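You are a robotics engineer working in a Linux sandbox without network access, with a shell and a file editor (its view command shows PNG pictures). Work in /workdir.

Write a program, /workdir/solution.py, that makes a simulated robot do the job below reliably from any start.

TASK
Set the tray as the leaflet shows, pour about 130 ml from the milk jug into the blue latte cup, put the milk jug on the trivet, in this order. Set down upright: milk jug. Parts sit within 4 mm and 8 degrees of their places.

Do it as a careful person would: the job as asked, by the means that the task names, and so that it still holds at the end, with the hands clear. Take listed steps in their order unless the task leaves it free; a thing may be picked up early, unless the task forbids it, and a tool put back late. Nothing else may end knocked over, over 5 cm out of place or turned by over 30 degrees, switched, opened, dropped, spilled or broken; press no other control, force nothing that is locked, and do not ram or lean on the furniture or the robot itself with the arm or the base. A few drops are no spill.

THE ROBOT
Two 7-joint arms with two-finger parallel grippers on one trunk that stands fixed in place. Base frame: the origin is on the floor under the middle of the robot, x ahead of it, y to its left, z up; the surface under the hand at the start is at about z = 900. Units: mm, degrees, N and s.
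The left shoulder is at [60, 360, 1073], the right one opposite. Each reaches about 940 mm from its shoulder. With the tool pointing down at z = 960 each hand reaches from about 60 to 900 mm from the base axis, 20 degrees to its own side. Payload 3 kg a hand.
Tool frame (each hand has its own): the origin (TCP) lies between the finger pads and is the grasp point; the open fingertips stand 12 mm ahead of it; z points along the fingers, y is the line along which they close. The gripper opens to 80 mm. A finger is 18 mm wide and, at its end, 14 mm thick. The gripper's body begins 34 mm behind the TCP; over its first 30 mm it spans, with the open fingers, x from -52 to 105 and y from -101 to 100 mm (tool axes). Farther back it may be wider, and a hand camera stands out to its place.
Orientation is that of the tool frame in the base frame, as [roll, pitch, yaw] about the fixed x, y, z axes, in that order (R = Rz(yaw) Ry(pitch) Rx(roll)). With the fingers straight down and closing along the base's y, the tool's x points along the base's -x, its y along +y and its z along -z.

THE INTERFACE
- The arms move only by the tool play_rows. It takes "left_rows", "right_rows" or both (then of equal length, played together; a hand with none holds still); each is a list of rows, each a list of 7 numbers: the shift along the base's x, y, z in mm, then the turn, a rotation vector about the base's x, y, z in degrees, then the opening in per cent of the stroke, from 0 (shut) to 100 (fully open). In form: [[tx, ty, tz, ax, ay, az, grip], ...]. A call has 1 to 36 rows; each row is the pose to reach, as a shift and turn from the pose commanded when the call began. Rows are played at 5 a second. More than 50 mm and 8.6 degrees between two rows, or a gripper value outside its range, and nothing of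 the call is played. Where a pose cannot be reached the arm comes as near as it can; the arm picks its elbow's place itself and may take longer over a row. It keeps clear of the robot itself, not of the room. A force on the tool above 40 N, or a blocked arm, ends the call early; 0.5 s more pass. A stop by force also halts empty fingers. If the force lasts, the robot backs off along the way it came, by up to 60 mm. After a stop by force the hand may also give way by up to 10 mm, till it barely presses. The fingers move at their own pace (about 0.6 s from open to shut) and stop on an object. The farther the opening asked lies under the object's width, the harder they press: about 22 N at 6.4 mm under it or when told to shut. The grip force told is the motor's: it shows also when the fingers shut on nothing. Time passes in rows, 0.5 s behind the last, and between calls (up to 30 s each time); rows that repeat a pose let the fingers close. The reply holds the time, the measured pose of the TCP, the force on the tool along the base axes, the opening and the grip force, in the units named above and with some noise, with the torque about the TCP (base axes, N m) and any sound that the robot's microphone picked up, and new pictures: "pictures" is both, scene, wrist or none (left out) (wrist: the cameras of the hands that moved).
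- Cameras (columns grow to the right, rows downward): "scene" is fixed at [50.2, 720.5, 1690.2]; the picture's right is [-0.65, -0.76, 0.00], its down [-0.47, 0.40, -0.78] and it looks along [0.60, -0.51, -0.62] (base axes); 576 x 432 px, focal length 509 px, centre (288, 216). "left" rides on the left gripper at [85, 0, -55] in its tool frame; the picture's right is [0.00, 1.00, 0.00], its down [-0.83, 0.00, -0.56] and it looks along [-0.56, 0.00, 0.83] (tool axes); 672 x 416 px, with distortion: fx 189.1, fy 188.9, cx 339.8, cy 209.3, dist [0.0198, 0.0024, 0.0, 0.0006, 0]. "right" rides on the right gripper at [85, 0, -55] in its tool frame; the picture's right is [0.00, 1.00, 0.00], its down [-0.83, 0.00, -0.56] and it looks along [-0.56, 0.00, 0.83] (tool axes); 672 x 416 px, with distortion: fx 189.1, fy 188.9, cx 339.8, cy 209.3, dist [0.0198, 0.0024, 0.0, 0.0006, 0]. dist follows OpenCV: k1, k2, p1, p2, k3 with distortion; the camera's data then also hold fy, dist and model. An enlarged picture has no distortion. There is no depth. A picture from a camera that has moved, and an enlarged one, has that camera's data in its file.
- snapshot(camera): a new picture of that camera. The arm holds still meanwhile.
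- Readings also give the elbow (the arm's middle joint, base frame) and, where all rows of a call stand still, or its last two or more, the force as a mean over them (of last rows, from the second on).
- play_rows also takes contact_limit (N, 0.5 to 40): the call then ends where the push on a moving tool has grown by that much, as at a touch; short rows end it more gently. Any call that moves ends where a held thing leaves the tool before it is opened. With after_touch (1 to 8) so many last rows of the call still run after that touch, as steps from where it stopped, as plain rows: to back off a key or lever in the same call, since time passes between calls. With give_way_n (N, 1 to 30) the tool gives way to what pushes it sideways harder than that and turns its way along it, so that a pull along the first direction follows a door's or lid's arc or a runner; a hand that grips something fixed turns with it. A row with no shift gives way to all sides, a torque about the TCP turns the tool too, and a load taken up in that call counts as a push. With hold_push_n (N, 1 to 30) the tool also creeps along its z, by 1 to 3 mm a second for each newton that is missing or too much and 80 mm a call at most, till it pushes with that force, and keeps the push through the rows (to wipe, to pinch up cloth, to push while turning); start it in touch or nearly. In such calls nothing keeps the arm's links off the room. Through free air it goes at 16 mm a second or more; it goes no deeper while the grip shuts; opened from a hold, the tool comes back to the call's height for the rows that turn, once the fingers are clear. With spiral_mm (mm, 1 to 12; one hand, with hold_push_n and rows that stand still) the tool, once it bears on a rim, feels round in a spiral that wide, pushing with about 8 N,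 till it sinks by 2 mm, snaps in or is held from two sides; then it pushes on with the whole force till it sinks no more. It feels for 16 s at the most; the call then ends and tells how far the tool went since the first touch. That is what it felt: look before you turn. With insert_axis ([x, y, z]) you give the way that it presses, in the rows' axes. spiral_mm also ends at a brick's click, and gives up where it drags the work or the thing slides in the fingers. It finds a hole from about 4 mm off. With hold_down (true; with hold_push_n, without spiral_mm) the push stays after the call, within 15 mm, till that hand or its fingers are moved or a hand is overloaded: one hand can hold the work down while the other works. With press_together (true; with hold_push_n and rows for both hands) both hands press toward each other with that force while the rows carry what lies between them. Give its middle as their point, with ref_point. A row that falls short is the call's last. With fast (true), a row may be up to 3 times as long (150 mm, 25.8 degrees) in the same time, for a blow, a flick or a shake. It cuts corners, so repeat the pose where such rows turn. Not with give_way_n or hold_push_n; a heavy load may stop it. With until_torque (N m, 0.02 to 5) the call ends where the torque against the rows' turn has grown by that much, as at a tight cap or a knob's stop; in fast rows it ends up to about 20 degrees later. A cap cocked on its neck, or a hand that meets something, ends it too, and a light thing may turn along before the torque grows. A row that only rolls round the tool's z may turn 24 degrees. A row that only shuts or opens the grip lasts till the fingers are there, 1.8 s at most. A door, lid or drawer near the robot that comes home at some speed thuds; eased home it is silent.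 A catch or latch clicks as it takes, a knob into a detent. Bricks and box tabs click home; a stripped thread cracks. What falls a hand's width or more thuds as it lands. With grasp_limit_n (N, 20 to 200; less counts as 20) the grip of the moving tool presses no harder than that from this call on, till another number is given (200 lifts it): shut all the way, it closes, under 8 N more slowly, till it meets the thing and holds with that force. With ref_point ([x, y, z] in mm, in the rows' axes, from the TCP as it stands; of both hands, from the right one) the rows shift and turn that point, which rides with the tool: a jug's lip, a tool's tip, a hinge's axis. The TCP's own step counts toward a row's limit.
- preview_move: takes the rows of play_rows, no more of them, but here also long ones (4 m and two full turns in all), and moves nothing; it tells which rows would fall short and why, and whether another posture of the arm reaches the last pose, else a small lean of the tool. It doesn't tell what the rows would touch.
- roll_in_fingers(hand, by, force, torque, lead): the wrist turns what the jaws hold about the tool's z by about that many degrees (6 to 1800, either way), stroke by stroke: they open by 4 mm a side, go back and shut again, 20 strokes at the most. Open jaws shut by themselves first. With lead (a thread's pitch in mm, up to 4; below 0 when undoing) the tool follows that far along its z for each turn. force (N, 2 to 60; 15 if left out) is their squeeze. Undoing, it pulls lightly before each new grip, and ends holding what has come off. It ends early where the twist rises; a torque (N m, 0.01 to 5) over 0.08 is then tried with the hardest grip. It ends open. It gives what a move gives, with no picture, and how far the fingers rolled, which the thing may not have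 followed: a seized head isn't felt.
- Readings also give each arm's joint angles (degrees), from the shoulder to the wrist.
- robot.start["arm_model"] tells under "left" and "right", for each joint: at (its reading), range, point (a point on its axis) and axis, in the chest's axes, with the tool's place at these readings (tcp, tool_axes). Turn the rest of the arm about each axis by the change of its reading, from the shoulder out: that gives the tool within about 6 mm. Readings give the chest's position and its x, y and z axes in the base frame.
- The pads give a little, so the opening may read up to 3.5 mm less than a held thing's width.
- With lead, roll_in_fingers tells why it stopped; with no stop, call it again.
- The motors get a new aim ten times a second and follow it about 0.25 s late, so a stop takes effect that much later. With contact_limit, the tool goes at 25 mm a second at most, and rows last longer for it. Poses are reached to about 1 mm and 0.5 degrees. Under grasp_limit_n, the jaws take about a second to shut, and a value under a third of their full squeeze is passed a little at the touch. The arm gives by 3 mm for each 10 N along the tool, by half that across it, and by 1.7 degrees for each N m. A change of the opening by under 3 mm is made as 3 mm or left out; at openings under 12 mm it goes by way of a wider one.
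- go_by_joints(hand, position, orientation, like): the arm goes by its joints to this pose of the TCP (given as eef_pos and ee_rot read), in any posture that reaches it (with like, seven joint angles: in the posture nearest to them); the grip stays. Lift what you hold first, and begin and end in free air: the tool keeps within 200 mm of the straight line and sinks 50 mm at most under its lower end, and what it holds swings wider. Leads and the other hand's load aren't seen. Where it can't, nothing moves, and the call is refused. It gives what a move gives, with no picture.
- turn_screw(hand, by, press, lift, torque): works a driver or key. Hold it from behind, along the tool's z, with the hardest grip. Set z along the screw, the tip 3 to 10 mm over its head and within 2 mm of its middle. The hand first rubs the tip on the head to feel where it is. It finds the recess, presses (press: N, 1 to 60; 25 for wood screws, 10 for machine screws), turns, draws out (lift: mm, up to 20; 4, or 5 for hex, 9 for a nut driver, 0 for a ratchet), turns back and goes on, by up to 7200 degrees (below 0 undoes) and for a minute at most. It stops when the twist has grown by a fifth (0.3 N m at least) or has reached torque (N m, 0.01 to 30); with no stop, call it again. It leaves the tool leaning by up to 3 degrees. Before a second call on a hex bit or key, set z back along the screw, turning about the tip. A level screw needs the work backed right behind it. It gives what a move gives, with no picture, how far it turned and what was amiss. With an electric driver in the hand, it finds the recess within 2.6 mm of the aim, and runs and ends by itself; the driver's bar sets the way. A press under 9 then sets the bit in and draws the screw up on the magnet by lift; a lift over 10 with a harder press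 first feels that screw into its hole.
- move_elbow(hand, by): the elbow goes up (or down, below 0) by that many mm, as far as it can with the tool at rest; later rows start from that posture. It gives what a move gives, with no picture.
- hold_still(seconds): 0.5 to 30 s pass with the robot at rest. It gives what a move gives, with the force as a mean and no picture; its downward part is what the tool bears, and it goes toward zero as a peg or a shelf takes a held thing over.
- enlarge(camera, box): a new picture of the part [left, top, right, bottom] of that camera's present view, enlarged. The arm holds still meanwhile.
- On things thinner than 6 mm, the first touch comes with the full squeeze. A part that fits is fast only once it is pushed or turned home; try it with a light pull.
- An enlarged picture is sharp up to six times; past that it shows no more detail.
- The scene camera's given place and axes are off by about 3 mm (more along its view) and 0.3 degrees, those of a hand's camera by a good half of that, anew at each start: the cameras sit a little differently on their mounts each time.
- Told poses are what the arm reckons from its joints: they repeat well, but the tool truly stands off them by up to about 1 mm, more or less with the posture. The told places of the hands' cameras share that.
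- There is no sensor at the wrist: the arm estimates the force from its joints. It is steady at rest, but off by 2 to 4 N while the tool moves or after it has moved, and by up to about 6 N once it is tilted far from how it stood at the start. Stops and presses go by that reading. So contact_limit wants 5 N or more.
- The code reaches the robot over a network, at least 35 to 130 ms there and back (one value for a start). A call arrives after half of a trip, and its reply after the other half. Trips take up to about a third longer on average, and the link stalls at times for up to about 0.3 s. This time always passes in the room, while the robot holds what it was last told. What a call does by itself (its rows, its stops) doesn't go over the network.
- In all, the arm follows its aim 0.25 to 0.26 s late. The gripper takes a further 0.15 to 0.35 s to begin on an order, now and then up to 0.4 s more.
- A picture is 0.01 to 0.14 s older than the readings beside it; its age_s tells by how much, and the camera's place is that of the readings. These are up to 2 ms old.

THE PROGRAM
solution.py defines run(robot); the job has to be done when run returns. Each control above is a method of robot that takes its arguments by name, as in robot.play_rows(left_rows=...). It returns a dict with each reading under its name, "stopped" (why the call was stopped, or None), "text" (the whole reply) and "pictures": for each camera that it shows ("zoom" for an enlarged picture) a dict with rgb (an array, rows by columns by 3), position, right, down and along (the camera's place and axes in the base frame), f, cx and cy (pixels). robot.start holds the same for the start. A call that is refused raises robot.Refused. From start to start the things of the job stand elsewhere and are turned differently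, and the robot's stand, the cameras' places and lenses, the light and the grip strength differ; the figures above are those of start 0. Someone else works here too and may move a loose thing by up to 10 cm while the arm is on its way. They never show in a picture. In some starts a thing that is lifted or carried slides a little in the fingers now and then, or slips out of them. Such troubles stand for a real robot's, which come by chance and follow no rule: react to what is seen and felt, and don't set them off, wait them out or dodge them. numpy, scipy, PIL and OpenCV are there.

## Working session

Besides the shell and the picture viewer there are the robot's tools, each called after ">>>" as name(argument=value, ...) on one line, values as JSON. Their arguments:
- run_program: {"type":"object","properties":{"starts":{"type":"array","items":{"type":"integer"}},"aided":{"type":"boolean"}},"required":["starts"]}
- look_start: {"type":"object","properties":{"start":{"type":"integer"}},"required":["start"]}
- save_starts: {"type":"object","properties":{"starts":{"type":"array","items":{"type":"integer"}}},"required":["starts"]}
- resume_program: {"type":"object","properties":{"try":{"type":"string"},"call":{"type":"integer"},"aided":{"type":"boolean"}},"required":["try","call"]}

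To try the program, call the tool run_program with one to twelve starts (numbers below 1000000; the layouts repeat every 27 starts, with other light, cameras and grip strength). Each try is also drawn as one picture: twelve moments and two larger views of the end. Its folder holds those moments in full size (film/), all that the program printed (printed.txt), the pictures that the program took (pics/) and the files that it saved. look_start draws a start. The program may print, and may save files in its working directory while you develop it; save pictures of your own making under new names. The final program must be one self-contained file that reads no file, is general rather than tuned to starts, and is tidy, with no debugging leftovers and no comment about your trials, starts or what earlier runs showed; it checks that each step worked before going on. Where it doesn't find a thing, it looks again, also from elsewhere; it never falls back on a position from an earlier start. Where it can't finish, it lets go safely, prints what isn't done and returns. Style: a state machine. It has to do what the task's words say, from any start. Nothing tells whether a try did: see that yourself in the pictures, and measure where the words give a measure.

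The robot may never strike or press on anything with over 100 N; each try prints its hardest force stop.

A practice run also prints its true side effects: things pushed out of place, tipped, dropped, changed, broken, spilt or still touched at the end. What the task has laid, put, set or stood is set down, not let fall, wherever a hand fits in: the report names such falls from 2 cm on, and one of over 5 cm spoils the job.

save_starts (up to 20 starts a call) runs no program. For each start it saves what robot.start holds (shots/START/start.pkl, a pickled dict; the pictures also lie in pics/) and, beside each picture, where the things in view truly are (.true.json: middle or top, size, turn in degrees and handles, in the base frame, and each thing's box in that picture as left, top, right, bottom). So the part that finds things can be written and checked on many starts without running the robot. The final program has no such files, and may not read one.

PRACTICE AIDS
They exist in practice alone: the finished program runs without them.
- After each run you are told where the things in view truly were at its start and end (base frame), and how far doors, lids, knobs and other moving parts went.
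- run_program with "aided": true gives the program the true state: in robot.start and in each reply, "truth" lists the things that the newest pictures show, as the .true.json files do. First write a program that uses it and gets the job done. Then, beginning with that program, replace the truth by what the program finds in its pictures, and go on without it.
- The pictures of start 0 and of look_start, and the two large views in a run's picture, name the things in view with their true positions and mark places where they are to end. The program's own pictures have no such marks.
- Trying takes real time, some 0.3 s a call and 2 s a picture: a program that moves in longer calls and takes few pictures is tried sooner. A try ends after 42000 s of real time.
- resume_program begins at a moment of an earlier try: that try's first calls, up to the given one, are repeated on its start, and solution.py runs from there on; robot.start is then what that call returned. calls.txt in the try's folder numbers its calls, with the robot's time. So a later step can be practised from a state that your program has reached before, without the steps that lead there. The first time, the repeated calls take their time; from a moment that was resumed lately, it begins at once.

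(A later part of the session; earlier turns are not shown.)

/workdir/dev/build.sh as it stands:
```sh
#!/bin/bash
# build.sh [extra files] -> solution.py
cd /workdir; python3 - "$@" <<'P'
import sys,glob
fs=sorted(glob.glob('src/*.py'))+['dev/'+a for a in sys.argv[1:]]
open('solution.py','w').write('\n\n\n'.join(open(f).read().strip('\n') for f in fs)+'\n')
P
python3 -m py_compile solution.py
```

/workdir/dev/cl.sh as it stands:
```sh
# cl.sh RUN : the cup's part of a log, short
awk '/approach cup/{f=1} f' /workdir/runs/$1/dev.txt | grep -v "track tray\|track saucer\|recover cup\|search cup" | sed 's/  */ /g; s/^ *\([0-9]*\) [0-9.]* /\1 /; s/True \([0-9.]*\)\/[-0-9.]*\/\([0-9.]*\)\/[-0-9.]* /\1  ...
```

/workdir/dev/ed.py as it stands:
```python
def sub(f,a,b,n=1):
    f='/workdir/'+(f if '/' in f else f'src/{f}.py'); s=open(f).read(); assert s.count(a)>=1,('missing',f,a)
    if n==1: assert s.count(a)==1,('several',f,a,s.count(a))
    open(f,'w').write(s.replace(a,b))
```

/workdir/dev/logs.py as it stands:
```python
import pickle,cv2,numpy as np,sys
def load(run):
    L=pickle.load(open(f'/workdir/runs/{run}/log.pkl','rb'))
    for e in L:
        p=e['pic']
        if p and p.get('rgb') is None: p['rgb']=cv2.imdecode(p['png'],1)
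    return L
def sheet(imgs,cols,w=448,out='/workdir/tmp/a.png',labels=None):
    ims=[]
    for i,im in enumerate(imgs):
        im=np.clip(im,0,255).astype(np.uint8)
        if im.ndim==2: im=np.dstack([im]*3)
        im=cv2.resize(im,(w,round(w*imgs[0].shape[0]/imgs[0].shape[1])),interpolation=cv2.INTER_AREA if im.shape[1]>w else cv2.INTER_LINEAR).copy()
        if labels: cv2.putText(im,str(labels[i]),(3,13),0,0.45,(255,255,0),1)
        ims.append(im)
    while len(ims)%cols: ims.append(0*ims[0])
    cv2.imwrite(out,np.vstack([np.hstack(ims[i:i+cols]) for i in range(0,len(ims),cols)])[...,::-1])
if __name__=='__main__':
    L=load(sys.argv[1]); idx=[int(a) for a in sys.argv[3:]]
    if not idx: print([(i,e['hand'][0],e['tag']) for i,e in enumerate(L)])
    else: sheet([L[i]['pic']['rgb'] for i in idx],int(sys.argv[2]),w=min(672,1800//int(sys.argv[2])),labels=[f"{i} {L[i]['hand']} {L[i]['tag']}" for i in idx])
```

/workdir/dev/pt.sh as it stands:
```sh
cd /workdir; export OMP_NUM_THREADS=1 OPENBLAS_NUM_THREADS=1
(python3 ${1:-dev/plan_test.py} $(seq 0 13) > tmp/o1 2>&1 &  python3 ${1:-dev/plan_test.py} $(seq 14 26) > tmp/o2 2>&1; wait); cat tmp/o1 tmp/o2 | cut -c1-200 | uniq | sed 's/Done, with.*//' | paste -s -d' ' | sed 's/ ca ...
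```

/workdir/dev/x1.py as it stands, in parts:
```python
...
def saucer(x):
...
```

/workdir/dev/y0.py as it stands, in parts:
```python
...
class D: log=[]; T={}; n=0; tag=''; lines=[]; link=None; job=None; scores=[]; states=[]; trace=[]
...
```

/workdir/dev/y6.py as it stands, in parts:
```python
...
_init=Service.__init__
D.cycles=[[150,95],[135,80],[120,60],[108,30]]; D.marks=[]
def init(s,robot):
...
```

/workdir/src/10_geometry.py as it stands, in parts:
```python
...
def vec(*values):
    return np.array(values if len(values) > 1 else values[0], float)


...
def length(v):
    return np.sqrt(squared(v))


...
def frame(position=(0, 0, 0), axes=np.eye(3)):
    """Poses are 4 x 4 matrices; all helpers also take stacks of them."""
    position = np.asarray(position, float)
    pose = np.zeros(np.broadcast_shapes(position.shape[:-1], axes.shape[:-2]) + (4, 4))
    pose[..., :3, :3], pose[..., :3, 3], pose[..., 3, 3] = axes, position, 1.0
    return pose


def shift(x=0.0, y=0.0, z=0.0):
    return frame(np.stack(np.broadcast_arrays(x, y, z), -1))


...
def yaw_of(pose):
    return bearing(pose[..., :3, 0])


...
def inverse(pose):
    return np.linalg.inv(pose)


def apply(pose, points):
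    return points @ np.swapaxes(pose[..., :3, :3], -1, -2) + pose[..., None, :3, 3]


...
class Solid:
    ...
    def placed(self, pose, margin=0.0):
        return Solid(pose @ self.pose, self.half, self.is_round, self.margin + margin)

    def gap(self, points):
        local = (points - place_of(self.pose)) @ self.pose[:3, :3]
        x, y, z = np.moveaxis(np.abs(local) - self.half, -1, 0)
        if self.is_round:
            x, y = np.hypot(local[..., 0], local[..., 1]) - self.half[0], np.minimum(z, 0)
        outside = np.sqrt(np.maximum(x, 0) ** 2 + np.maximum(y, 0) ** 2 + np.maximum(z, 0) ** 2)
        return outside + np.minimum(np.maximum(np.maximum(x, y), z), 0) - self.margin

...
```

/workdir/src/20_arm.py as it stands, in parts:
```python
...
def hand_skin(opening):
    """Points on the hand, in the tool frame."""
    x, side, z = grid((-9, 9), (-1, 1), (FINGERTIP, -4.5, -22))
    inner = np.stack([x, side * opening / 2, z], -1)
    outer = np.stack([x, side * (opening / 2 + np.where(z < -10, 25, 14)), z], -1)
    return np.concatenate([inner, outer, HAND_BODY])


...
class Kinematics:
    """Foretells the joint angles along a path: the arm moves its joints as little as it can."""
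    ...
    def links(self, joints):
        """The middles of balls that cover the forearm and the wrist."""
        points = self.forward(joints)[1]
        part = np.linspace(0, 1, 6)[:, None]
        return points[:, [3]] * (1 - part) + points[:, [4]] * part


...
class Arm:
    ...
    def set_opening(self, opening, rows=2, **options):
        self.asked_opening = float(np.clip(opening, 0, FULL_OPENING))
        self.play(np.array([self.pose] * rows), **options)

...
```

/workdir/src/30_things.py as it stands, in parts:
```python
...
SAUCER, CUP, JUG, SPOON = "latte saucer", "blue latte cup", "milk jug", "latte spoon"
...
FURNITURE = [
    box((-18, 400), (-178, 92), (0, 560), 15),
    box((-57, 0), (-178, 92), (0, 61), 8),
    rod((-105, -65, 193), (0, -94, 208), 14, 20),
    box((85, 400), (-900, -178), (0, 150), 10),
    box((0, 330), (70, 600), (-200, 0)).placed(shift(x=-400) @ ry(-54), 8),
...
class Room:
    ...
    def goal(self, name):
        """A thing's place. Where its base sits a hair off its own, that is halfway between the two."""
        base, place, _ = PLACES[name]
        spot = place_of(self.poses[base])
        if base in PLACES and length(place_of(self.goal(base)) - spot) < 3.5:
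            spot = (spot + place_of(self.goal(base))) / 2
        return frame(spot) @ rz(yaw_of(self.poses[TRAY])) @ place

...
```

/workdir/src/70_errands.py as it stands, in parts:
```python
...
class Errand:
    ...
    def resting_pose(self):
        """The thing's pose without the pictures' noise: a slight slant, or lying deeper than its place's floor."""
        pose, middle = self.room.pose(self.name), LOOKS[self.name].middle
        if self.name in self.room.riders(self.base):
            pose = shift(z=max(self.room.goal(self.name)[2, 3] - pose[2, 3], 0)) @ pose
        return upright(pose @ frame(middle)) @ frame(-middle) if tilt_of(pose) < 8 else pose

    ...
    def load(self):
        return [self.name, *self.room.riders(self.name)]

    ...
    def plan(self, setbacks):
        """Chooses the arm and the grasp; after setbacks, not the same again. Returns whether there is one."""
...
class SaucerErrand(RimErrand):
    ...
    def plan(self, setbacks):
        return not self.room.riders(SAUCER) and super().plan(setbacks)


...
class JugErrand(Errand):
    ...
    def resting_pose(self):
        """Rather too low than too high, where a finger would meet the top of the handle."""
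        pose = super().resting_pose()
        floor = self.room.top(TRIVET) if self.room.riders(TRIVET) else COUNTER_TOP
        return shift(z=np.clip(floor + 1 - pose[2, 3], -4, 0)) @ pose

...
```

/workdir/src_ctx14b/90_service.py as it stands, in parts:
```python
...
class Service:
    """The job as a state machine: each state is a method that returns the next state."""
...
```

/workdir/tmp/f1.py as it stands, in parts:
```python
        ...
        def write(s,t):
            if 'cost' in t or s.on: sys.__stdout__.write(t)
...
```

```bash
cd /workdir && bash dev/cl.sh 048_start4 | sed -n 65,90p; python3 - <<'EOF'
import pickle,numpy as np
T=pickle.load(open('/workdir/runs/048_start4/trace.pkl','rb'))
for t in T[268:300]:
    s=t['state']
    if t['name']!='enlarge': print(t['n'],t['name'],[k for k in t['args'] if 'rows' in k or 'limit' in k],s['left_eef_pos'],np.round(s['left_ee_rot']),s['left_contact_force'],s['left_opening'],s.get('sound'),np.round(s['left_joint angles']))
print([(t['n'],t['state'].get('sound')) for t in T if t['state'].get('sound')][:5], list(T[0]['state']))
EOF
```

```text
271 carry cup left o 4.6 q [ 2 -1 17 133 -11 44 -16]
273 #136 l 0.57 0.54 moved 4.1 err [ 8.6 7.4 21.4] tilt 16.9/3 yaw -149.3 o4.6
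273 SETBACK has shifted in the fingers 
274 #137 l 0.57 0.55 moved 2.4 err [ 9.1 8.7 22.3] tilt 16.5/3 yaw -150.3 o4.6
274 carry cup left o 4.6 q [ 2 -3 17 131 -10 47 -17]
276 #138 l 0.53 0.51 moved 5.0 err [14. 10.3 22.4] tilt 15.2/3 yaw -148.9 o4.6
276 SETBACK has shifted in the fingers 
277 #139 l 0.56 0.56 moved 1.9 err [14.3 7.3 23.6] tilt 15.6/3 yaw -151.9 o4.6
284 stopped: stopped in row 1 (left hand): the force on the tool changed by as much as was asked; the commande
292 #143 spot cup False 0.30! | 0.27! cpu 3.9
298 #147 spot cup False 0.37! 0.07! 0.01! | 0.28! cpu 10.7
304 #151 spot cup False 0.45! 0.10! 0.03! | 0.29! cpu 7.3
314 #159 spot cup False 0.21! 0.20! 0.00! 0.00! | cpu 8.7
326 #169 spot cup True 0.52! 0.28! 0.28! 0.26! | 0.35! err [ 186.8 -546. 15.6] tilt 34.7/47 yaw -124.1 cpu 33.
326 approach cup right o 34.6 q [ 20 -8 2 102 0 86 -67]
330 #170 r False 0.15/-0.10/0.22/-0.05 moved 0.0 err [ 186.8 -546. 15.6] tilt 34.7/47 yaw -124.1 
330 SETBACK is not where it was 
334 #172 spot cup False 0.10! 0.03! | cpu 6.5
338 #174 spot cup False 0.12! 0.09! 0.05! | cpu 11.0
342 #176 spot cup False 0.11! 0.00! 0.00! 0.00! | cpu 21.6
354 #186 spot cup False 0.26! 0.20! 0.01! 0.00! | 0.29! cpu 11.6
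366 #196 spot cup False 0.48! 0.27! 0.25! 0.23! | 0.29! cpu 36.0
378 #206 spot cup False 0.80! 0.44! 0.18! 0.07! | 0.02! cpu 33.3
378 SETBACK can't find 
382 #208 spot cup False 0.11! 0.04! 0.00! | cpu 9.8
386 #210 spot cup False 0.15! 0.08! 0.05! | cpu 9.9
269 play_rows ['left_rows'] [559.5, 204.1, 997.7] [171.   1. 137.] [-0.4, -2.2, -3.9] 4.6 None [  2.  -1.  17. 133. -11.  44. -16.]
272 play_rows ['left_rows'] [559.6, 204.0, 1019.1] [171.   1. 137.] [1.1, -0.5, -5.1] 4.6 None [  2.  -3.  17. 131. -10.  47. -17.]
275 play_rows ['left_rows'] [559.8, 204.4, 1037.4] [171.   1. 137.] [0.6, -1.5, -2.8] 4.6 None [  2.  -4.  17. 130.  -9.  50. -18.]
278 play_rows ['left_rows'] [590.7, 188.6, 1066.9] [165.   0. 157.] [-0.4, 0.2, -4.1] 4.6 None [  3.   2.  19. 118. -18.  61.   8.]
279 play_rows ['left_rows'] [632.6, 185.3, 1060.7] [ 160.    2. -177.] [1.4, -1.1, -3.7] 4.6 None [  7.  14.  18. 102. -24.  74.  36.]
280 play_rows ['left_rows'] [668.8, 194.5, 1058.9] [ 156.    6. -151.] [-1.1, -1.2, -3.5] 4.6 None [ 11.  25.  13.  86. -24.  87.  58.]
281 play_rows ['left_rows'] [694.9, 215.4, 1060.9] [ 156.   10. -125.] [-1.5, -1.3, -2.8] 4.6 None [ 12.  34.   8.  70. -20.  98.  78.]
282 play_rows ['left_rows'] [703.4, 240.8, 1064.6] [158.  12. -98.] [-1.6, -0.7, -2.6] 4.6 None [ 11.  38.   4.  62. -11. 104.  99.]
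283 play_rows ['left_rows'] [702.9, 251.9, 976.4] [160.  11. -87.] [-5.2, 7.7, 14.9] 4.6 None [  7.  38.   6.  74.  -8.  90. 109.]
284 play_rows ['left_rows', 'contact_limit'] [703.4, 250.9, 975.6] [160.  11. -87.] [-1.8, 0.6, -1.4] 4.6 None [  8.  38.   5.  74.  -8.  90. 109.]
285 play_rows ['left_rows'] [703.4, 250.9, 975.6] [160.  11. -87.] [-1.9, 0.7, 0.8] 33.4 None [  8.  38.   5.  74.  -8.  89. 109.]
286 play_rows ['left_rows'] [720.2, 242.1, 1021.8] [160.  11. -87.] [-1.2, 0.3, -0.8] 33.4 None [  9.  42.   5.  61.  -8.  99. 108.]
287 play_rows ['left_rows'] [492.3, 332.6, 1265.8] [180.  -0.  90.] [0.6, -2.3, -1.7] 33.4 None [  8. -22.  -3. 113.  -2.  89. -85.]
288 play_rows ['right_rows'] [492.3, 332.6, 1265.7] [180.  -0.  90.] [-0.6, -1.3, 0.5] 33.4 None [  8. -22.  -3. 113.  -2.  89. -85.]
293 play_rows ['left_rows'] [591.7, 308.6, 1186.5] [-180.    0.   90.] [1.3, -1.5, -0.4] 33.4 None [  9.  -5.  -3. 108.  -0.  78. -84.]
294 play_rows ['right_rows'] [591.5, 308.6, 1186.7] [-180.    0.   90.] [-0.1, -0.6, 0.9] 33.4 None [  9.  -5.  -3. 107.  -0.  78. -84.]
299 play_rows ['right_rows'] [591.5, 308.5, 1186.5] [-180.    0.   90.] [-0.4, -1.3, 1.2] 33.4 None [  9.  -5.  -3. 107.  -0.  78. -84.]
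300 play_rows ['left_rows'] [445.8, 355.3, 1219.0] [-164.   26.  153.] [-0.3, -1.4, 1.2] 33.4 None [ -2. -40.  -8. 139.  25.  70. -45.]
[] ['stopped', 'time_s', 'left_eef_pos', 'left_ee_rot', 'left_contact_force', 'left_moment', 'left_opening', 'left_grip_force', 'left_joint angles', 'left_elbow', 'right_eef_pos', 'right_ee_rot', 'right_contact_force', 'right_moment', 'right_opening', 'right_grip_force', 'right_joint angles', 'right_elbow', 'chest position', 'chest axes', 'head pan, tilt', "left joints allow a turn about the tool's z of"]
```

View /workdir/runs/048_start4/film.png

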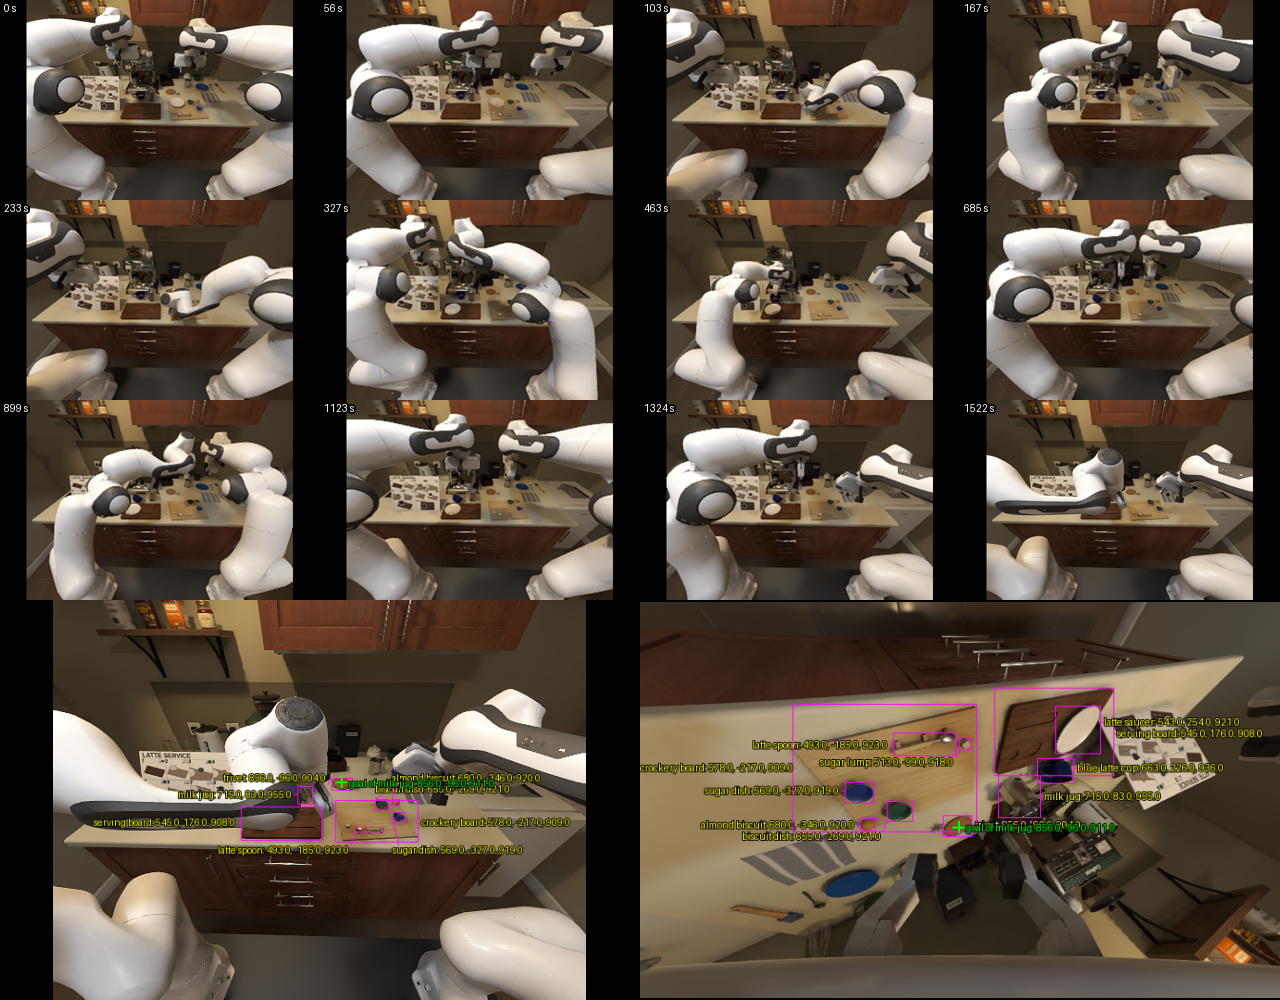

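```bash
cd /workdir && cat > tmp/k5.py <<'EOF'
import sys; sys.path.insert(0,'/workdir/dev')
from b2 import *
T=pickle.load(open('/workdir/runs/048_start4/trace.pkl','rb')); M=shift(852,274,900); rodS=FURNITURE[2].placed(M); last=None
st=pickle.load(open('/workdir/runs/048_start4/start.pkl','rb')); K={h:Kinematics(st,h) for h in('left','right')}
for t in T:
    s=t['state']
    for h in('left','right'):
        if h+'_rows' in t['args']:
            P=frame(s[h+'_eef_pos'],Rotation.from_euler('xyz',s[h+'_ee_rot'],degrees=True).as_matrix())
            g=rodS.gap(apply(P,hand_skin(30))).min()+20; gl=rodS.gap(K[h].links(vec([s[h+'_joint angles']]))).min()+20-66
            if min(g,gl)<25 or length(vec(s[h+'_contact_force']))>9: print(t['n'],h,'gap %.0f link %.0f'%(g,gl),s[h+'_contact_force'],np.round(s[h+'_joint angles']))
print(np.round(T[-1]['state']['left_joint angles']),T[-1]['state']['left_elbow'],T[-1]['state']['left_eef_pos'])
EOF
python3 tmp/k5.py
```

```text
227 left gap 25 link 138 [1.8, -0.2, 1.8] [  1.  19.  12. 119.  29.  25.  93.]
231 left gap 25 link 157 [0.7, -0.7, -3.3] [  0.  15.  14. 123.  32.  25.  90.]
280 left gap 17 link 152 [-1.1, -1.2, -3.5] [ 11.  25.  13.  86. -24.  87.  58.]
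281 left gap -5 link 127 [-1.5, -1.3, -2.8] [ 12.  34.   8.  70. -20.  98.  78.]
282 left gap -10 link 121 [-1.6, -0.7, -2.6] [ 11.  38.   4.  62. -11. 104.  99.]
283 left gap -5 link 43 [-5.2, 7.7, 14.9] [  7.  38.   6.  74.  -8.  90. 109.]
284 left gap -6 link 43 [-1.8, 0.6, -1.4] [  8.  38.   5.  74.  -8.  90. 109.]
285 left gap -6 link 43 [-1.9, 0.7, 0.8] [  8.  38.   5.  74.  -8.  89. 109.]
286 left gap -8 link 78 [-1.2, 0.3, -0.8] [  9.  42.   5.  61.  -8.  99. 108.]
[ 62. -32.  -6. 137. -32.  61.   8.] [21.0, 453.2, 1384.0] [368.9, 42.2, 1204.1]
```

```bash
cd /workdir/dev && python3 - <<'EOF'
import sys; sys.path.insert(0,'/workdir/dev')
from ed import sub
sub('20_arm','''        ends = min(gaps[0], gaps[-1]) - 1.5
''','''        ends = min(gaps[0], max(gaps[-1], -solid.margin)) - 1.5
''')
sub('70_errands','''    def open_fingers(self):
        self.arm.set_opening(self.opening, 3)
''','''    def plan(self, setbacks):
        """As a last resort the cup is turned only part of the way, and the rest once it is on its saucer."""
        turned = yaw_of(inverse(self.room.goal(CUP)) @ self.resting_pose())
        for left_over in (0, 0.5, 1) if self.slack else (0,):
            self.spins = vec([left_over * turned])
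            if super().plan(setbacks):
                return True
        return False

    def open_fingers(self):
        self.arm.set_opening(self.opening, 3)
''')
EOF
bash build.sh; cd /workdir; timeout 575 bash dev/pt.sh | cut -c1-170
```

```text
0 r26 r0 r2 r0 r0 r0 r26 r0 r88 hd -20.0 strain 0.3
1 l26 [r post True 230] r0 r0 l0 l0 l0 l26 l0 r88 hd -10.0 strain 0.3
2 r26 r0 r1 r0 l0 r0 r37 r0 r88 hd 0.0 strain 0.2
3 r26 r27 r3 r30 l0 l0 r26 r0 r0 r88 hd -5.0 strain 0.2
4 r26 r0 r0 r0 l0 l0 r37 r15 r0 r88 hd -10.0 strain 0.7
5 milk jug: the left arm has no way out l26 [r post True 230] r12 r12 r31 l0 l0 l26 l0 r88 hd -15.0 strain 0.4
6 r26 l0 r0 r28 r0 r0 r37 r0 r88 hd -15.0 strain 0.2
7 r26 r0 r6 r0 r0 r0 r26 r0 r0 r88 hd -20.0 strain 0.3
8 r26 r0 r0 r0 r15 r0 l26 l0 r88 hd -15.0 strain 0.5
9 r26 r0 r0 r0 r0 r0 r26 r15 r0 r88 hd -15.0 strain 0.2
10 r26 r4 r0 r36 r0 l0 l26 r30 l0 r88 hd -15.0 strain 0.6
11 r26 r0 r1 r9 r0 l0 r26 r0 r0 r88 hd -10.0 strain 0.2
12 r26 r0 r0 r0 l0 l0 l16 r30 l0 r88 hd -15.0 strain 0.3
13 r17 r25 r0 r0 r0 l0 l26 l42 r0 r88 hd -10.0 strain 0.6
14 milk jug: the left arm has no way out l26 [r post True 251] r12 r12 r5 l0 l0 l26 l42 l0 r88 hd -10.0 strain 0.6
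15 r26 r22 r12 r0 r0 r0 r26 r0 r88 hd -15.0 strain 0.2
16 l26 [r post True 255] r8 l12 l0 l12 r0 l26 r42 l0 r88 hd -15.0 strain 1.0
17 l26 r0 l6 r0 r0 l0 l26 l0 r88 hd -15.0 strain 0.5
18 l26 r0 r0 l0 r0 l0 l26 r30 r0 r88 hd -10.0 strain 0.7
19 r26 r0 r0 l0 r16 l0 r26 r0 r0 r88 hd -10.0 strain 0.2
20 r26 r0 r5 r0 r0 l0 l26 r30 l0 r88 hd -15.0 strain 0.6
21 l26 r0 r2 r44 r0 r0 l26 r15 r0 r88 hd -10.0 strain 0.4
22 r26 l0 r0 r0 l0 l0 r26 r0 r0 r88 hd -10.0 strain 0.3
23 r26 r0 r0 r0 r0 l0 l26 r42 l0 r88 hd -15.0 strain 0.8
24 r26 r0 r0 r0 l0 l0 r26 r0 r88 hd -10.0 strain 0.6
25 r26 r19 r0 r0 r0 l0 l26 r30 r0 r88 hd -10.0 strain 0.6
26 r26 r0 r0 l40 l0 l0 l26 r42 l0 r88 hd -15.0 strain 1.0
```

```bash
cd /workdir && python3 - <<'EOF'
s=open('dev/y6.py').read()
s=s.replace("D.cycles=[[150,95],[135,80],[120,60],[108,30]]","D.cycles=[[135],[122],[85],[150,55],[98],[110]]")
s+='''_ts=Service.take_setback
def ts(s,t):
    r=_ts(s,t); return None if D.T[CUP]['tilt']>35 else r
Service.take_setback=ts
'''
open('dev/y6.py','w').write(s)
EOF
bash dev/build.sh y0.py y6.py
```

```text
(no output)
```

>>> run_program(starts=[11,4,10,26], aided=true)

```text
start 11: the program ran to its end; ended at 652 s after 436 calls; force stops 0; side effects: none; picture: runs/049_start11/film.png
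truly, at the start (base frame, mm): serving board middle [505.0, 110.0, 908.0], turned -90.0 degrees; latte saucer middle [593.0, -165.0, 920.0], turned -89.0 degrees; blue latte cup middle [676.0, 184.0, 932.0], turned 110.0 degrees; biscuit dish middle [646.0, -293.0, 921.0], turned -113.0 degrees; sugar dish middle [427.0, -400.0, 915.0], turned -40.0 degrees; almond biscuit middle [589.0, -406.0, 915.0], turned 78.0 degrees; sugar lump middle [514.0, -269.0, 918.0], turned 162.0 degrees; latte spoon middle [473.0, -198.0, 923.0], turned -89.0 degrees; milk jug middle [665.0, 36.0, 955.0], turned -118.0 degrees; trivet middle [794.0, -143.0, 904.0], turned 27.0 degrees; dose dial middle [793.0, 181.0, 1176.0], turned to 60.0 degrees (shut 0.0, open 60.0); program button middle [799.0, 136.0, 1180.0], slid to -0.0 (shut 0.0, open 2.0); grind button middle [796.0, 224.0, 1168.0], slid to -0.0 (shut 0.0, open 2.0); power button middle [802.0, 224.0, 1192.0], slid to -0.0 (shut 0.0, open 2.0); one-cup button middle [799.0, 105.0, 1180.0], slid to -0.0 (shut 0.0, open 2.0); two-cup button middle [799.0, 74.0, 1180.0], slid to -0.0 (shut 0.0, open 2.0)
truly, at the end (base frame, mm): serving board middle [505.0, 110.0, 908.0], turned -90.0 degrees; latte saucer middle [504.0, 188.0, 921.0], turned -49.0 degrees; blue latte cup middle [504.0, 205.0, 951.0], turned 90.0 degrees; biscuit dish middle [646.0, -292.0, 921.0], turned -113.0 degrees; sugar dish middle [427.0, -401.0, 915.0], turned -39.0 degrees; almond biscuit middle [589.0, -405.0, 914.0], turned 78.0 degrees; sugar lump middle [514.0, -268.0, 918.0], turned 162.0 degrees; latte spoon middle [473.0, -198.0, 923.0], turned -89.0 degrees; milk jug middle [665.0, 36.0, 955.0], turned -118.0 degrees; trivet middle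 [794.0, -143.0, 904.0], turned 27.0 degrees; top coffee cabinet drawer middle [605.0, 100.0, 771.0], slid to 0.0 (shut 0.0, open 475.0); drip tray middle [824.0, 181.0, 935.0], turned -90.0 degrees; grind button middle [796.0, 224.0, 1168.0], slid to -0.0 (shut 0.0, open 2.0); dose dial middle [793.0, 181.0, 1176.0], turned to 60.0 degrees (shut 0.0, open 60.0); service leaflet middle [609.0, 551.0, 1033.0], turned -86.0 degrees; portafilter middle [785.0, 136.0, 1104.0], turned -104.0 degrees
truly, parts that move: dose dial turns from 0 (shut) to 60 (open) degrees: 60 at the start, 60 to 60 on the way, 60 at the end; program button slides from 0 (shut) to 2 (open) mm: -0 at the start, -0 to -0 on the way, -0 at the end; grind button slides from 0 (shut) to 2 (open) mm: -0 at the start, -0 to -0 on the way, -0 at the end; power button slides from 0 (shut) to 2 (open) mm: -0 at the start, -0 to -0 on the way, -0 at the end; one-cup button slides from 0 (shut) to 2 (open) mm: -0 at the start, -0 to -0 on the way, -0 at the end; two-cup button slides from 0 (shut) to 2 (open) mm: -0 at the start, -0 to -0 on the way, -0 at the end; steam wand turns from 0 (shut) to 45 (open) degrees: -0 at the start, -0 to -0 on the way, -0 at the end; steam dial turns from 0 (shut) to 60 (open) degrees: 0 at the start, 0 to 0 on the way, 0 at the end
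latte saucer: the saucer sags in the fingers
latte saucer: the right arm was stopped: stopped in row 2 (right hand): the held thing left the tool; the commanded pose is now the measured one
latte saucer: the right arm was stopped: stopped in row 3 (right hand): the held thing left the tool; the commanded pose is now the measured one
latte saucer: the right arm was stopped: stopped in row 3 (right hand): the held thing left the tool; the commanded pose is now the measured one
blue latte cup: the blue latte cup has shifted in the fingers
blue latte cup: the blue latte cup has shifted in the fingers
blue latte cup: the blue latte cup has shifted in the fingers
blue latte cup: the blue latte cup has shifted in the fingers
blue latte cup: the blue latte cup has shifted in the fingers
blue latte cup: the blue latte cup has shifted in the fingers
blue latte cup: the blue latte cup has shifted in the fingers
blue latte cup: the blue latte cup has shifted in the fingers
blue latte cup: the blue latte cup has shifted in the fingers
blue latte cup: the blue latte cup has shifted in the fingers
blue latte cup: the blue latte cup has shifted in the fingers
blue latte cup: the blue latte cup has shifted in the fingers
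blue latte cup: the blue latte cup doesn't sit right
Not done: the biscuit dish is not in its place; the almond biscuit is not in its place; the sugar dish is not in its place; the sugar lump is not in its place; the latte spoon is not in its place; the milk jug is not in its place; the milk is not poured

start 4: the program ran to its end; ended at 661 s after 428 calls; force stops 0; side effects: none; picture: runs/049_start4/film.png
truly, at the start (base frame, mm): serving board middle [545.0, 176.0, 908.0], turned -89.0 degrees; latte saucer middle [648.0, -140.0, 920.0], turned -159.0 degrees; blue latte cup middle [725.0, 233.0, 932.0], turned 106.0 degrees; biscuit dish middle [656.0, -269.0, 921.0], turned -85.0 degrees; sugar dish middle [569.0, -327.0, 919.0], turned 155.0 degrees; almond biscuit middle [680.0, -346.0, 920.0], turned -93.0 degrees; sugar lump middle [514.0, -99.0, 918.0], turned 118.0 degrees; latte spoon middle [493.0, -185.0, 923.0], turned -85.0 degrees; milk jug middle [715.0, 86.0, 955.0], turned -118.0 degrees; trivet middle [856.0, -96.0, 904.0], turned 101.0 degrees; dose dial middle [843.0, 231.0, 1176.0], turned to 60.0 degrees (shut 0.0, open 60.0); power button middle [852.0, 274.0, 1192.0], slid to -0.0 (shut 0.0, open 2.0); grind button middle [846.0, 274.0, 1168.0], slid to -0.0 (shut 0.0, open 2.0); program button middle [849.0, 186.0, 1180.0], slid to -0.0 (shut 0.0, open 2.0); one-cup button middle [849.0, 155.0, 1180.0], slid to -0.0 (shut 0.0, open 2.0); two-cup button middle [849.0, 124.0, 1180.0], slid to -0.0 (shut 0.0, open 2.0)
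truly, at the end (base frame, mm): serving board middle [545.0, 176.0, 908.0], turned -89.0 degrees; latte saucer middle [543.0, 254.0, 921.0], turned -107.0 degrees; blue latte cup middle [542.0, 271.0, 951.0], turned 94.0 degrees; biscuit dish middle [656.0, -270.0, 921.0], turned -85.0 degrees; sugar dish middle [570.0, -327.0, 919.0], turned 154.0 degrees; almond biscuit middle [681.0, -347.0, 920.0], turned -94.0 degrees; sugar lump middle [515.0, -99.0, 918.0], turned 118.0 degrees; latte spoon middle [494.0, -185.0, 923.0], turned -85.0 degrees; milk jug middle [715.0, 86.0, 955.0], turned -118.0 degrees; trivet middle [856.0, -96.0, 904.0], turned 101.0 degrees; top coffee cabinet drawer middle [655.0, 150.0, 771.0], slid to 0.0 (shut 0.0, open 475.0); service leaflet middle [633.0, 577.0, 1033.0], turned -91.0 degrees; drip tray middle [874.0, 231.0, 935.0], turned -90.0 degrees; grind button middle [846.0, 274.0, 1168.0], slid to -0.0 (shut 0.0, open 2.0); dose dial middle [843.0, 231.0, 1176.0], turned to 60.0 degrees (shut 0.0, open 60.0); program button middle [849.0, 186.0, 1180.0], slid to -0.0 (shut 0.0, open 2.0)
truly, parts that move: dose dial turns from 0 (shut) to 60 (open) degrees: 60 at the start, 60 to 60 on the way, 60 at the end; power button slides from 0 (shut) to 2 (open) mm: -0 at the start, -0 to -0 on the way, -0 at the end; grind button slides from 0 (shut) to 2 (open) mm: -0 at the start, -0 to -0 on the way, -0 at the end; program button slides from 0 (shut) to 2 (open) mm: -0 at the start, -0 to -0 on the way, -0 at the end; one-cup button slides from 0 (shut) to 2 (open) mm: -0 at the start, -0 to -0 on the way, -0 at the end; two-cup button slides from 0 (shut) to 2 (open) mm: -0 at the start, -0 to -0 on the way, -0 at the end; steam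 dial turns from 0 (shut) to 60 (open) degrees: 0 at the start, 0 to 0 on the way, 0 at the end; steam wand turns from 0 (shut) to 45 (open) degrees: -0 at the start, -0 to -0 on the way, -0 at the end
latte saucer: the right arm was stopped: stopped in row 6 (right hand): the held thing left the tool; the commanded pose is now the measured one
latte saucer: the right arm was stopped: stopped in row 4 (right hand): the held thing left the tool; the commanded pose is now the measured one
blue latte cup: the blue latte cup has shifted in the fingers
blue latte cup: the blue latte cup has shifted in the fingers
blue latte cup: the blue latte cup has shifted in the fingers
blue latte cup: the blue latte cup has shifted in the fingers
blue latte cup: the blue latte cup has shifted in the fingers
blue latte cup: the blue latte cup has shifted in the fingers
blue latte cup: the blue latte cup has shifted in the fingers
blue latte cup: the blue latte cup has shifted in the fingers
blue latte cup: the blue latte cup has shifted in the fingers
blue latte cup: the blue latte cup has shifted in the fingers
blue latte cup: the blue latte cup has shifted in the fingers
Not done: the biscuit dish is not in its place; the almond biscuit is not in its place; the sugar dish is not in its place; the sugar lump is not in its place; the latte spoon is not in its place; the milk jug is not in its place; the milk is not poured

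start 10: the program ran to its end; ended at 1022 s after 623 calls; force stops 0; side effects: none; picture: runs/049_start10/film.png
truly, at the start (base frame, mm): serving board middle [594.0, 177.0, 908.0], turned -89.0 degrees; latte saucer middle [649.0, -128.0, 920.0], turned -91.0 degrees; blue latte cup middle [776.0, 234.0, 932.0], turned 110.0 degrees; biscuit dish middle [738.0, -270.0, 918.0], turned -131.0 degrees; sugar dish middle [537.0, -361.0, 916.0], turned 170.0 degrees; almond biscuit middle [639.0, -251.0, 920.0], turned 165.0 degrees; sugar lump middle [545.0, -249.0, 918.0], turned 81.0 degrees; latte spoon middle [528.0, -158.0, 923.0], turned -91.0 degrees; milk jug middle [765.0, 86.0, 955.0], turned -118.0 degrees; trivet middle [855.0, -115.0, 904.0], turned 169.0 degrees; crockery board middle [610.0, -199.0, 909.0], turned -91.0 degrees; dose dial middle [893.0, 231.0, 1176.0], turned to 60.0 degrees (shut 0.0, open 60.0); grind button middle [896.0, 274.0, 1168.0], slid to -0.0 (shut 0.0, open 2.0); power button middle [902.0, 274.0, 1192.0], slid to -0.0 (shut 0.0, open 2.0); program button middle [899.0, 186.0, 1180.0], slid to -0.0 (shut 0.0, open 2.0); one-cup button middle [899.0, 155.0, 1180.0], slid to -0.0 (shut 0.0, open 2.0)
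truly, at the end (base frame, mm): serving board middle [592.0, 176.0, 908.0], turned -89.0 degrees; latte saucer middle [587.0, 256.0, 925.0], turned -57.0 degrees; blue latte cup middle [595.0, 270.0, 954.0], turned 88.0 degrees; biscuit dish middle [738.0, -270.0, 918.0], turned -131.0 degrees; sugar dish middle [537.0, -361.0, 916.0], turned 170.0 degrees; almond biscuit middle [639.0, -251.0, 920.0], turned 165.0 degrees; sugar lump middle [545.0, -249.0, 918.0], turned 81.0 degrees; latte spoon middle [528.0, -158.0, 923.0], turned -91.0 degrees; milk jug middle [765.0, 86.0, 955.0], turned -118.0 degrees; trivet middle [855.0, -115.0, 904.0], turned 169.0 degrees; top coffee cabinet drawer middle [705.0, 150.0, 771.0], slid to 0.0 (shut 0.0, open 475.0); drip tray middle [924.0, 231.0, 935.0], turned -90.0 degrees; dose dial middle [893.0, 231.0, 1176.0], turned to 60.0 degrees (shut 0.0, open 60.0); steam wand middle [907.0, 103.0, 1097.0], turned to -0.0 degrees (shut 0.0, open 45.0); grind button middle [896.0, 274.0, 1168.0], slid to -0.0 (shut 0.0, open 2.0); portafilter middle [885.0, 186.0, 1104.0], turned -104.0 degrees
truly, parts that move: dose dial turns from 0 (shut) to 60 (open) degrees: 60 at the start, 60 to 60 on the way, 60 at the end; grind button slides from 0 (shut) to 2 (open) mm: -0 at the start, -0 to -0 on the way, -0 at the end; power button slides from 0 (shut) to 2 (open) mm: -0 at the start, -0 to -0 on the way, -0 at the end; program button slides from 0 (shut) to 2 (open) mm: -0 at the start, -0 to -0 on the way, -0 at the end; one-cup button slides from 0 (shut) to 2 (open) mm: -0 at the start, -0 to -0 on the way, -0 at the end; two-cup button slides from 0 (shut) to 2 (open) mm: -0 at the start, -0 to -0 on the way, -0 at the end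; steam wand turns from 0 (shut) to 45 (open) degrees: -0 at the start, -0 to -0 on the way, -0 at the end; steam dial turns from 0 (shut) to 60 (open) degrees: 0 at the start, 0 to 0 on the way, 0 at the end
blue latte cup: the blue latte cup has shifted in the fingers
blue latte cup: the blue latte cup has shifted in the fingers
blue latte cup: the left arm fell short
blue latte cup: the left arm fell short
blue latte cup: the left arm fell short
blue latte cup: the blue latte cup has shifted in the fingers
blue latte cup: the blue latte cup has shifted in the fingers
blue latte cup: the blue latte cup has shifted in the fingers
blue latte cup: the blue latte cup has shifted in the fingers
blue latte cup: the blue latte cup has shifted in the fingers
blue latte cup: the blue latte cup has shifted in the fingers
blue latte cup: the blue latte cup doesn't sit right
blue latte cup: the blue latte cup has shifted in the fingers
blue latte cup: the blue latte cup doesn't sit right
blue latte cup: the blue latte cup has shifted in the fingers
blue latte cup: the blue latte cup doesn't sit right
blue latte cup: the blue latte cup doesn't sit right
blue latte cup: the blue latte cup doesn't sit right
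blue latte cup: the blue latte cup is not where it was
blue latte cup: the blue latte cup doesn't sit right
blue latte cup: the blue latte cup is not where it was
Not done: the biscuit dish is not in its place; the almond biscuit is not in its place; the sugar dish is not in its place; the sugar lump is not in its place; the latte spoon is not in its place; the blue latte cup is not in its place; the milk jug is not in its place; the milk is not poured

start 26: the program ran to its end; ended at 801 s after 441 calls; force stops 0; side effects: none; picture: runs/049_start26/film.png
truly, at the start (base frame, mm): serving board middle [591.0, 231.0, 908.0], turned -91.0 degrees; latte saucer middle [675.0, -81.0, 920.0], turned -90.0 degrees; blue latte cup middle [776.0, 284.0, 932.0], turned 110.0 degrees; biscuit dish middle [618.0, -284.0, 921.0], turned 96.0 degrees; sugar dish middle [510.0, -265.0, 916.0], turned 73.0 degrees; almond biscuit middle [712.0, -305.0, 920.0], turned 101.0 degrees; sugar lump middle [496.0, -62.0, 908.0], turned 64.0 degrees; latte spoon middle [555.0, -112.0, 923.0], turned -90.0 degrees; milk jug middle [768.0, 128.0, 955.0], turned -114.0 degrees; trivet middle [881.0, -46.0, 904.0], turned 42.0 degrees; crockery board middle [637.0, -153.0, 909.0], turned -90.0 degrees; dose dial middle [893.0, 281.0, 1176.0], turned to 60.0 degrees (shut 0.0, open 60.0); power button middle [902.0, 324.0, 1192.0], slid to -0.0 (shut 0.0, open 2.0); grind button middle [896.0, 324.0, 1168.0], slid to -0.0 (shut 0.0, open 2.0); program button middle [899.0, 236.0, 1180.0], slid to -0.0 (shut 0.0, open 2.0); one-cup button middle [899.0, 205.0, 1180.0], slid to -0.0 (shut 0.0, open 2.0)
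truly, at the end (base frame, mm): serving board middle [591.0, 231.0, 908.0], turned -91.0 degrees; latte saucer middle [582.0, 315.0, 926.0], turned -105.0 degrees; blue latte cup middle [587.0, 330.0, 957.0], turned 103.0 degrees; biscuit dish middle [618.0, -284.0, 921.0], turned 96.0 degrees; sugar dish middle [510.0, -265.0, 916.0], turned 73.0 degrees; almond biscuit middle [712.0, -305.0, 920.0], turned 101.0 degrees; sugar lump middle [496.0, -62.0, 908.0], turned 64.0 degrees; latte spoon middle [555.0, -112.0, 923.0], turned -90.0 degrees; milk jug middle [768.0, 128.0, 955.0], turned -114.0 degrees; trivet middle [881.0, -46.0, 904.0], turned 42.0 degrees
truly, parts that move: dose dial turns from 0 (shut) to 60 (open) degrees: 60 at the start, 60 to 60 on the way, 60 at the end; power button slides from 0 (shut) to 2 (open) mm: -0 at the start, -0 to -0 on the way, -0 at the end; grind button slides from 0 (shut) to 2 (open) mm: -0 at the start, -0 to -0 on the way, -0 at the end; program button slides from 0 (shut) to 2 (open) mm: -0 at the start, -0 to -0 on the way, -0 at the end; one-cup button slides from 0 (shut) to 2 (open) mm: -0 at the start, -0 to -0 on the way, -0 at the end; two-cup button slides from 0 (shut) to 2 (open) mm: -0 at the start, -0 to -0 on the way, -0 at the end; steam wand turns from 0 (shut) to 45 (open) degrees: -0 at the start, -0 to -0 on the way, -0 at the end; top coffee cabinet drawer slides from 0 (shut) to 475 (open) mm: 0 at the start, 0 to 0 on the way, 0 at the end
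blue latte cup: the blue latte cup has shifted in the fingers
blue latte cup: the blue latte cup has shifted in the fingers
blue latte cup: the blue latte cup has shifted in the fingers
blue latte cup: the blue latte cup has shifted in the fingers
blue latte cup: the blue latte cup has shifted in the fingers
blue latte cup: the blue latte cup has shifted in the fingers
blue latte cup: the blue latte cup has shifted in the fingers
blue latte cup: the blue latte cup has shifted in the fingers
blue latte cup: the blue latte cup has shifted in the fingers
blue latte cup: the blue latte cup has shifted in the fingers
blue latte cup: the blue latte cup has shifted in the fingers
blue latte cup: the latte saucer is not where it was
blue latte cup: there is no way to the place of the blue latte cup
blue latte cup: there is no way to the place of the blue latte cup
blue latte cup: the blue latte cup leaves no room for that grasp
blue latte cup: the blue latte cup doesn't sit right
blue latte cup: there is no way to the place of the blue latte cup
blue latte cup: there is no way to the place of the blue latte cup
blue latte cup: there is no way to the place of the blue latte cup
blue latte cup: there is no way to the place of the blue latte cup
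blue latte cup: there is no way to take the blue latte cup
Not done: the biscuit dish is not in its place; the almond biscuit is not in its place; the sugar dish is not in its place; the sugar lump is not in its place; the latte spoon is not in its place; the blue latte cup is not in its place; the milk jug is not in its place; the milk is not poured
```

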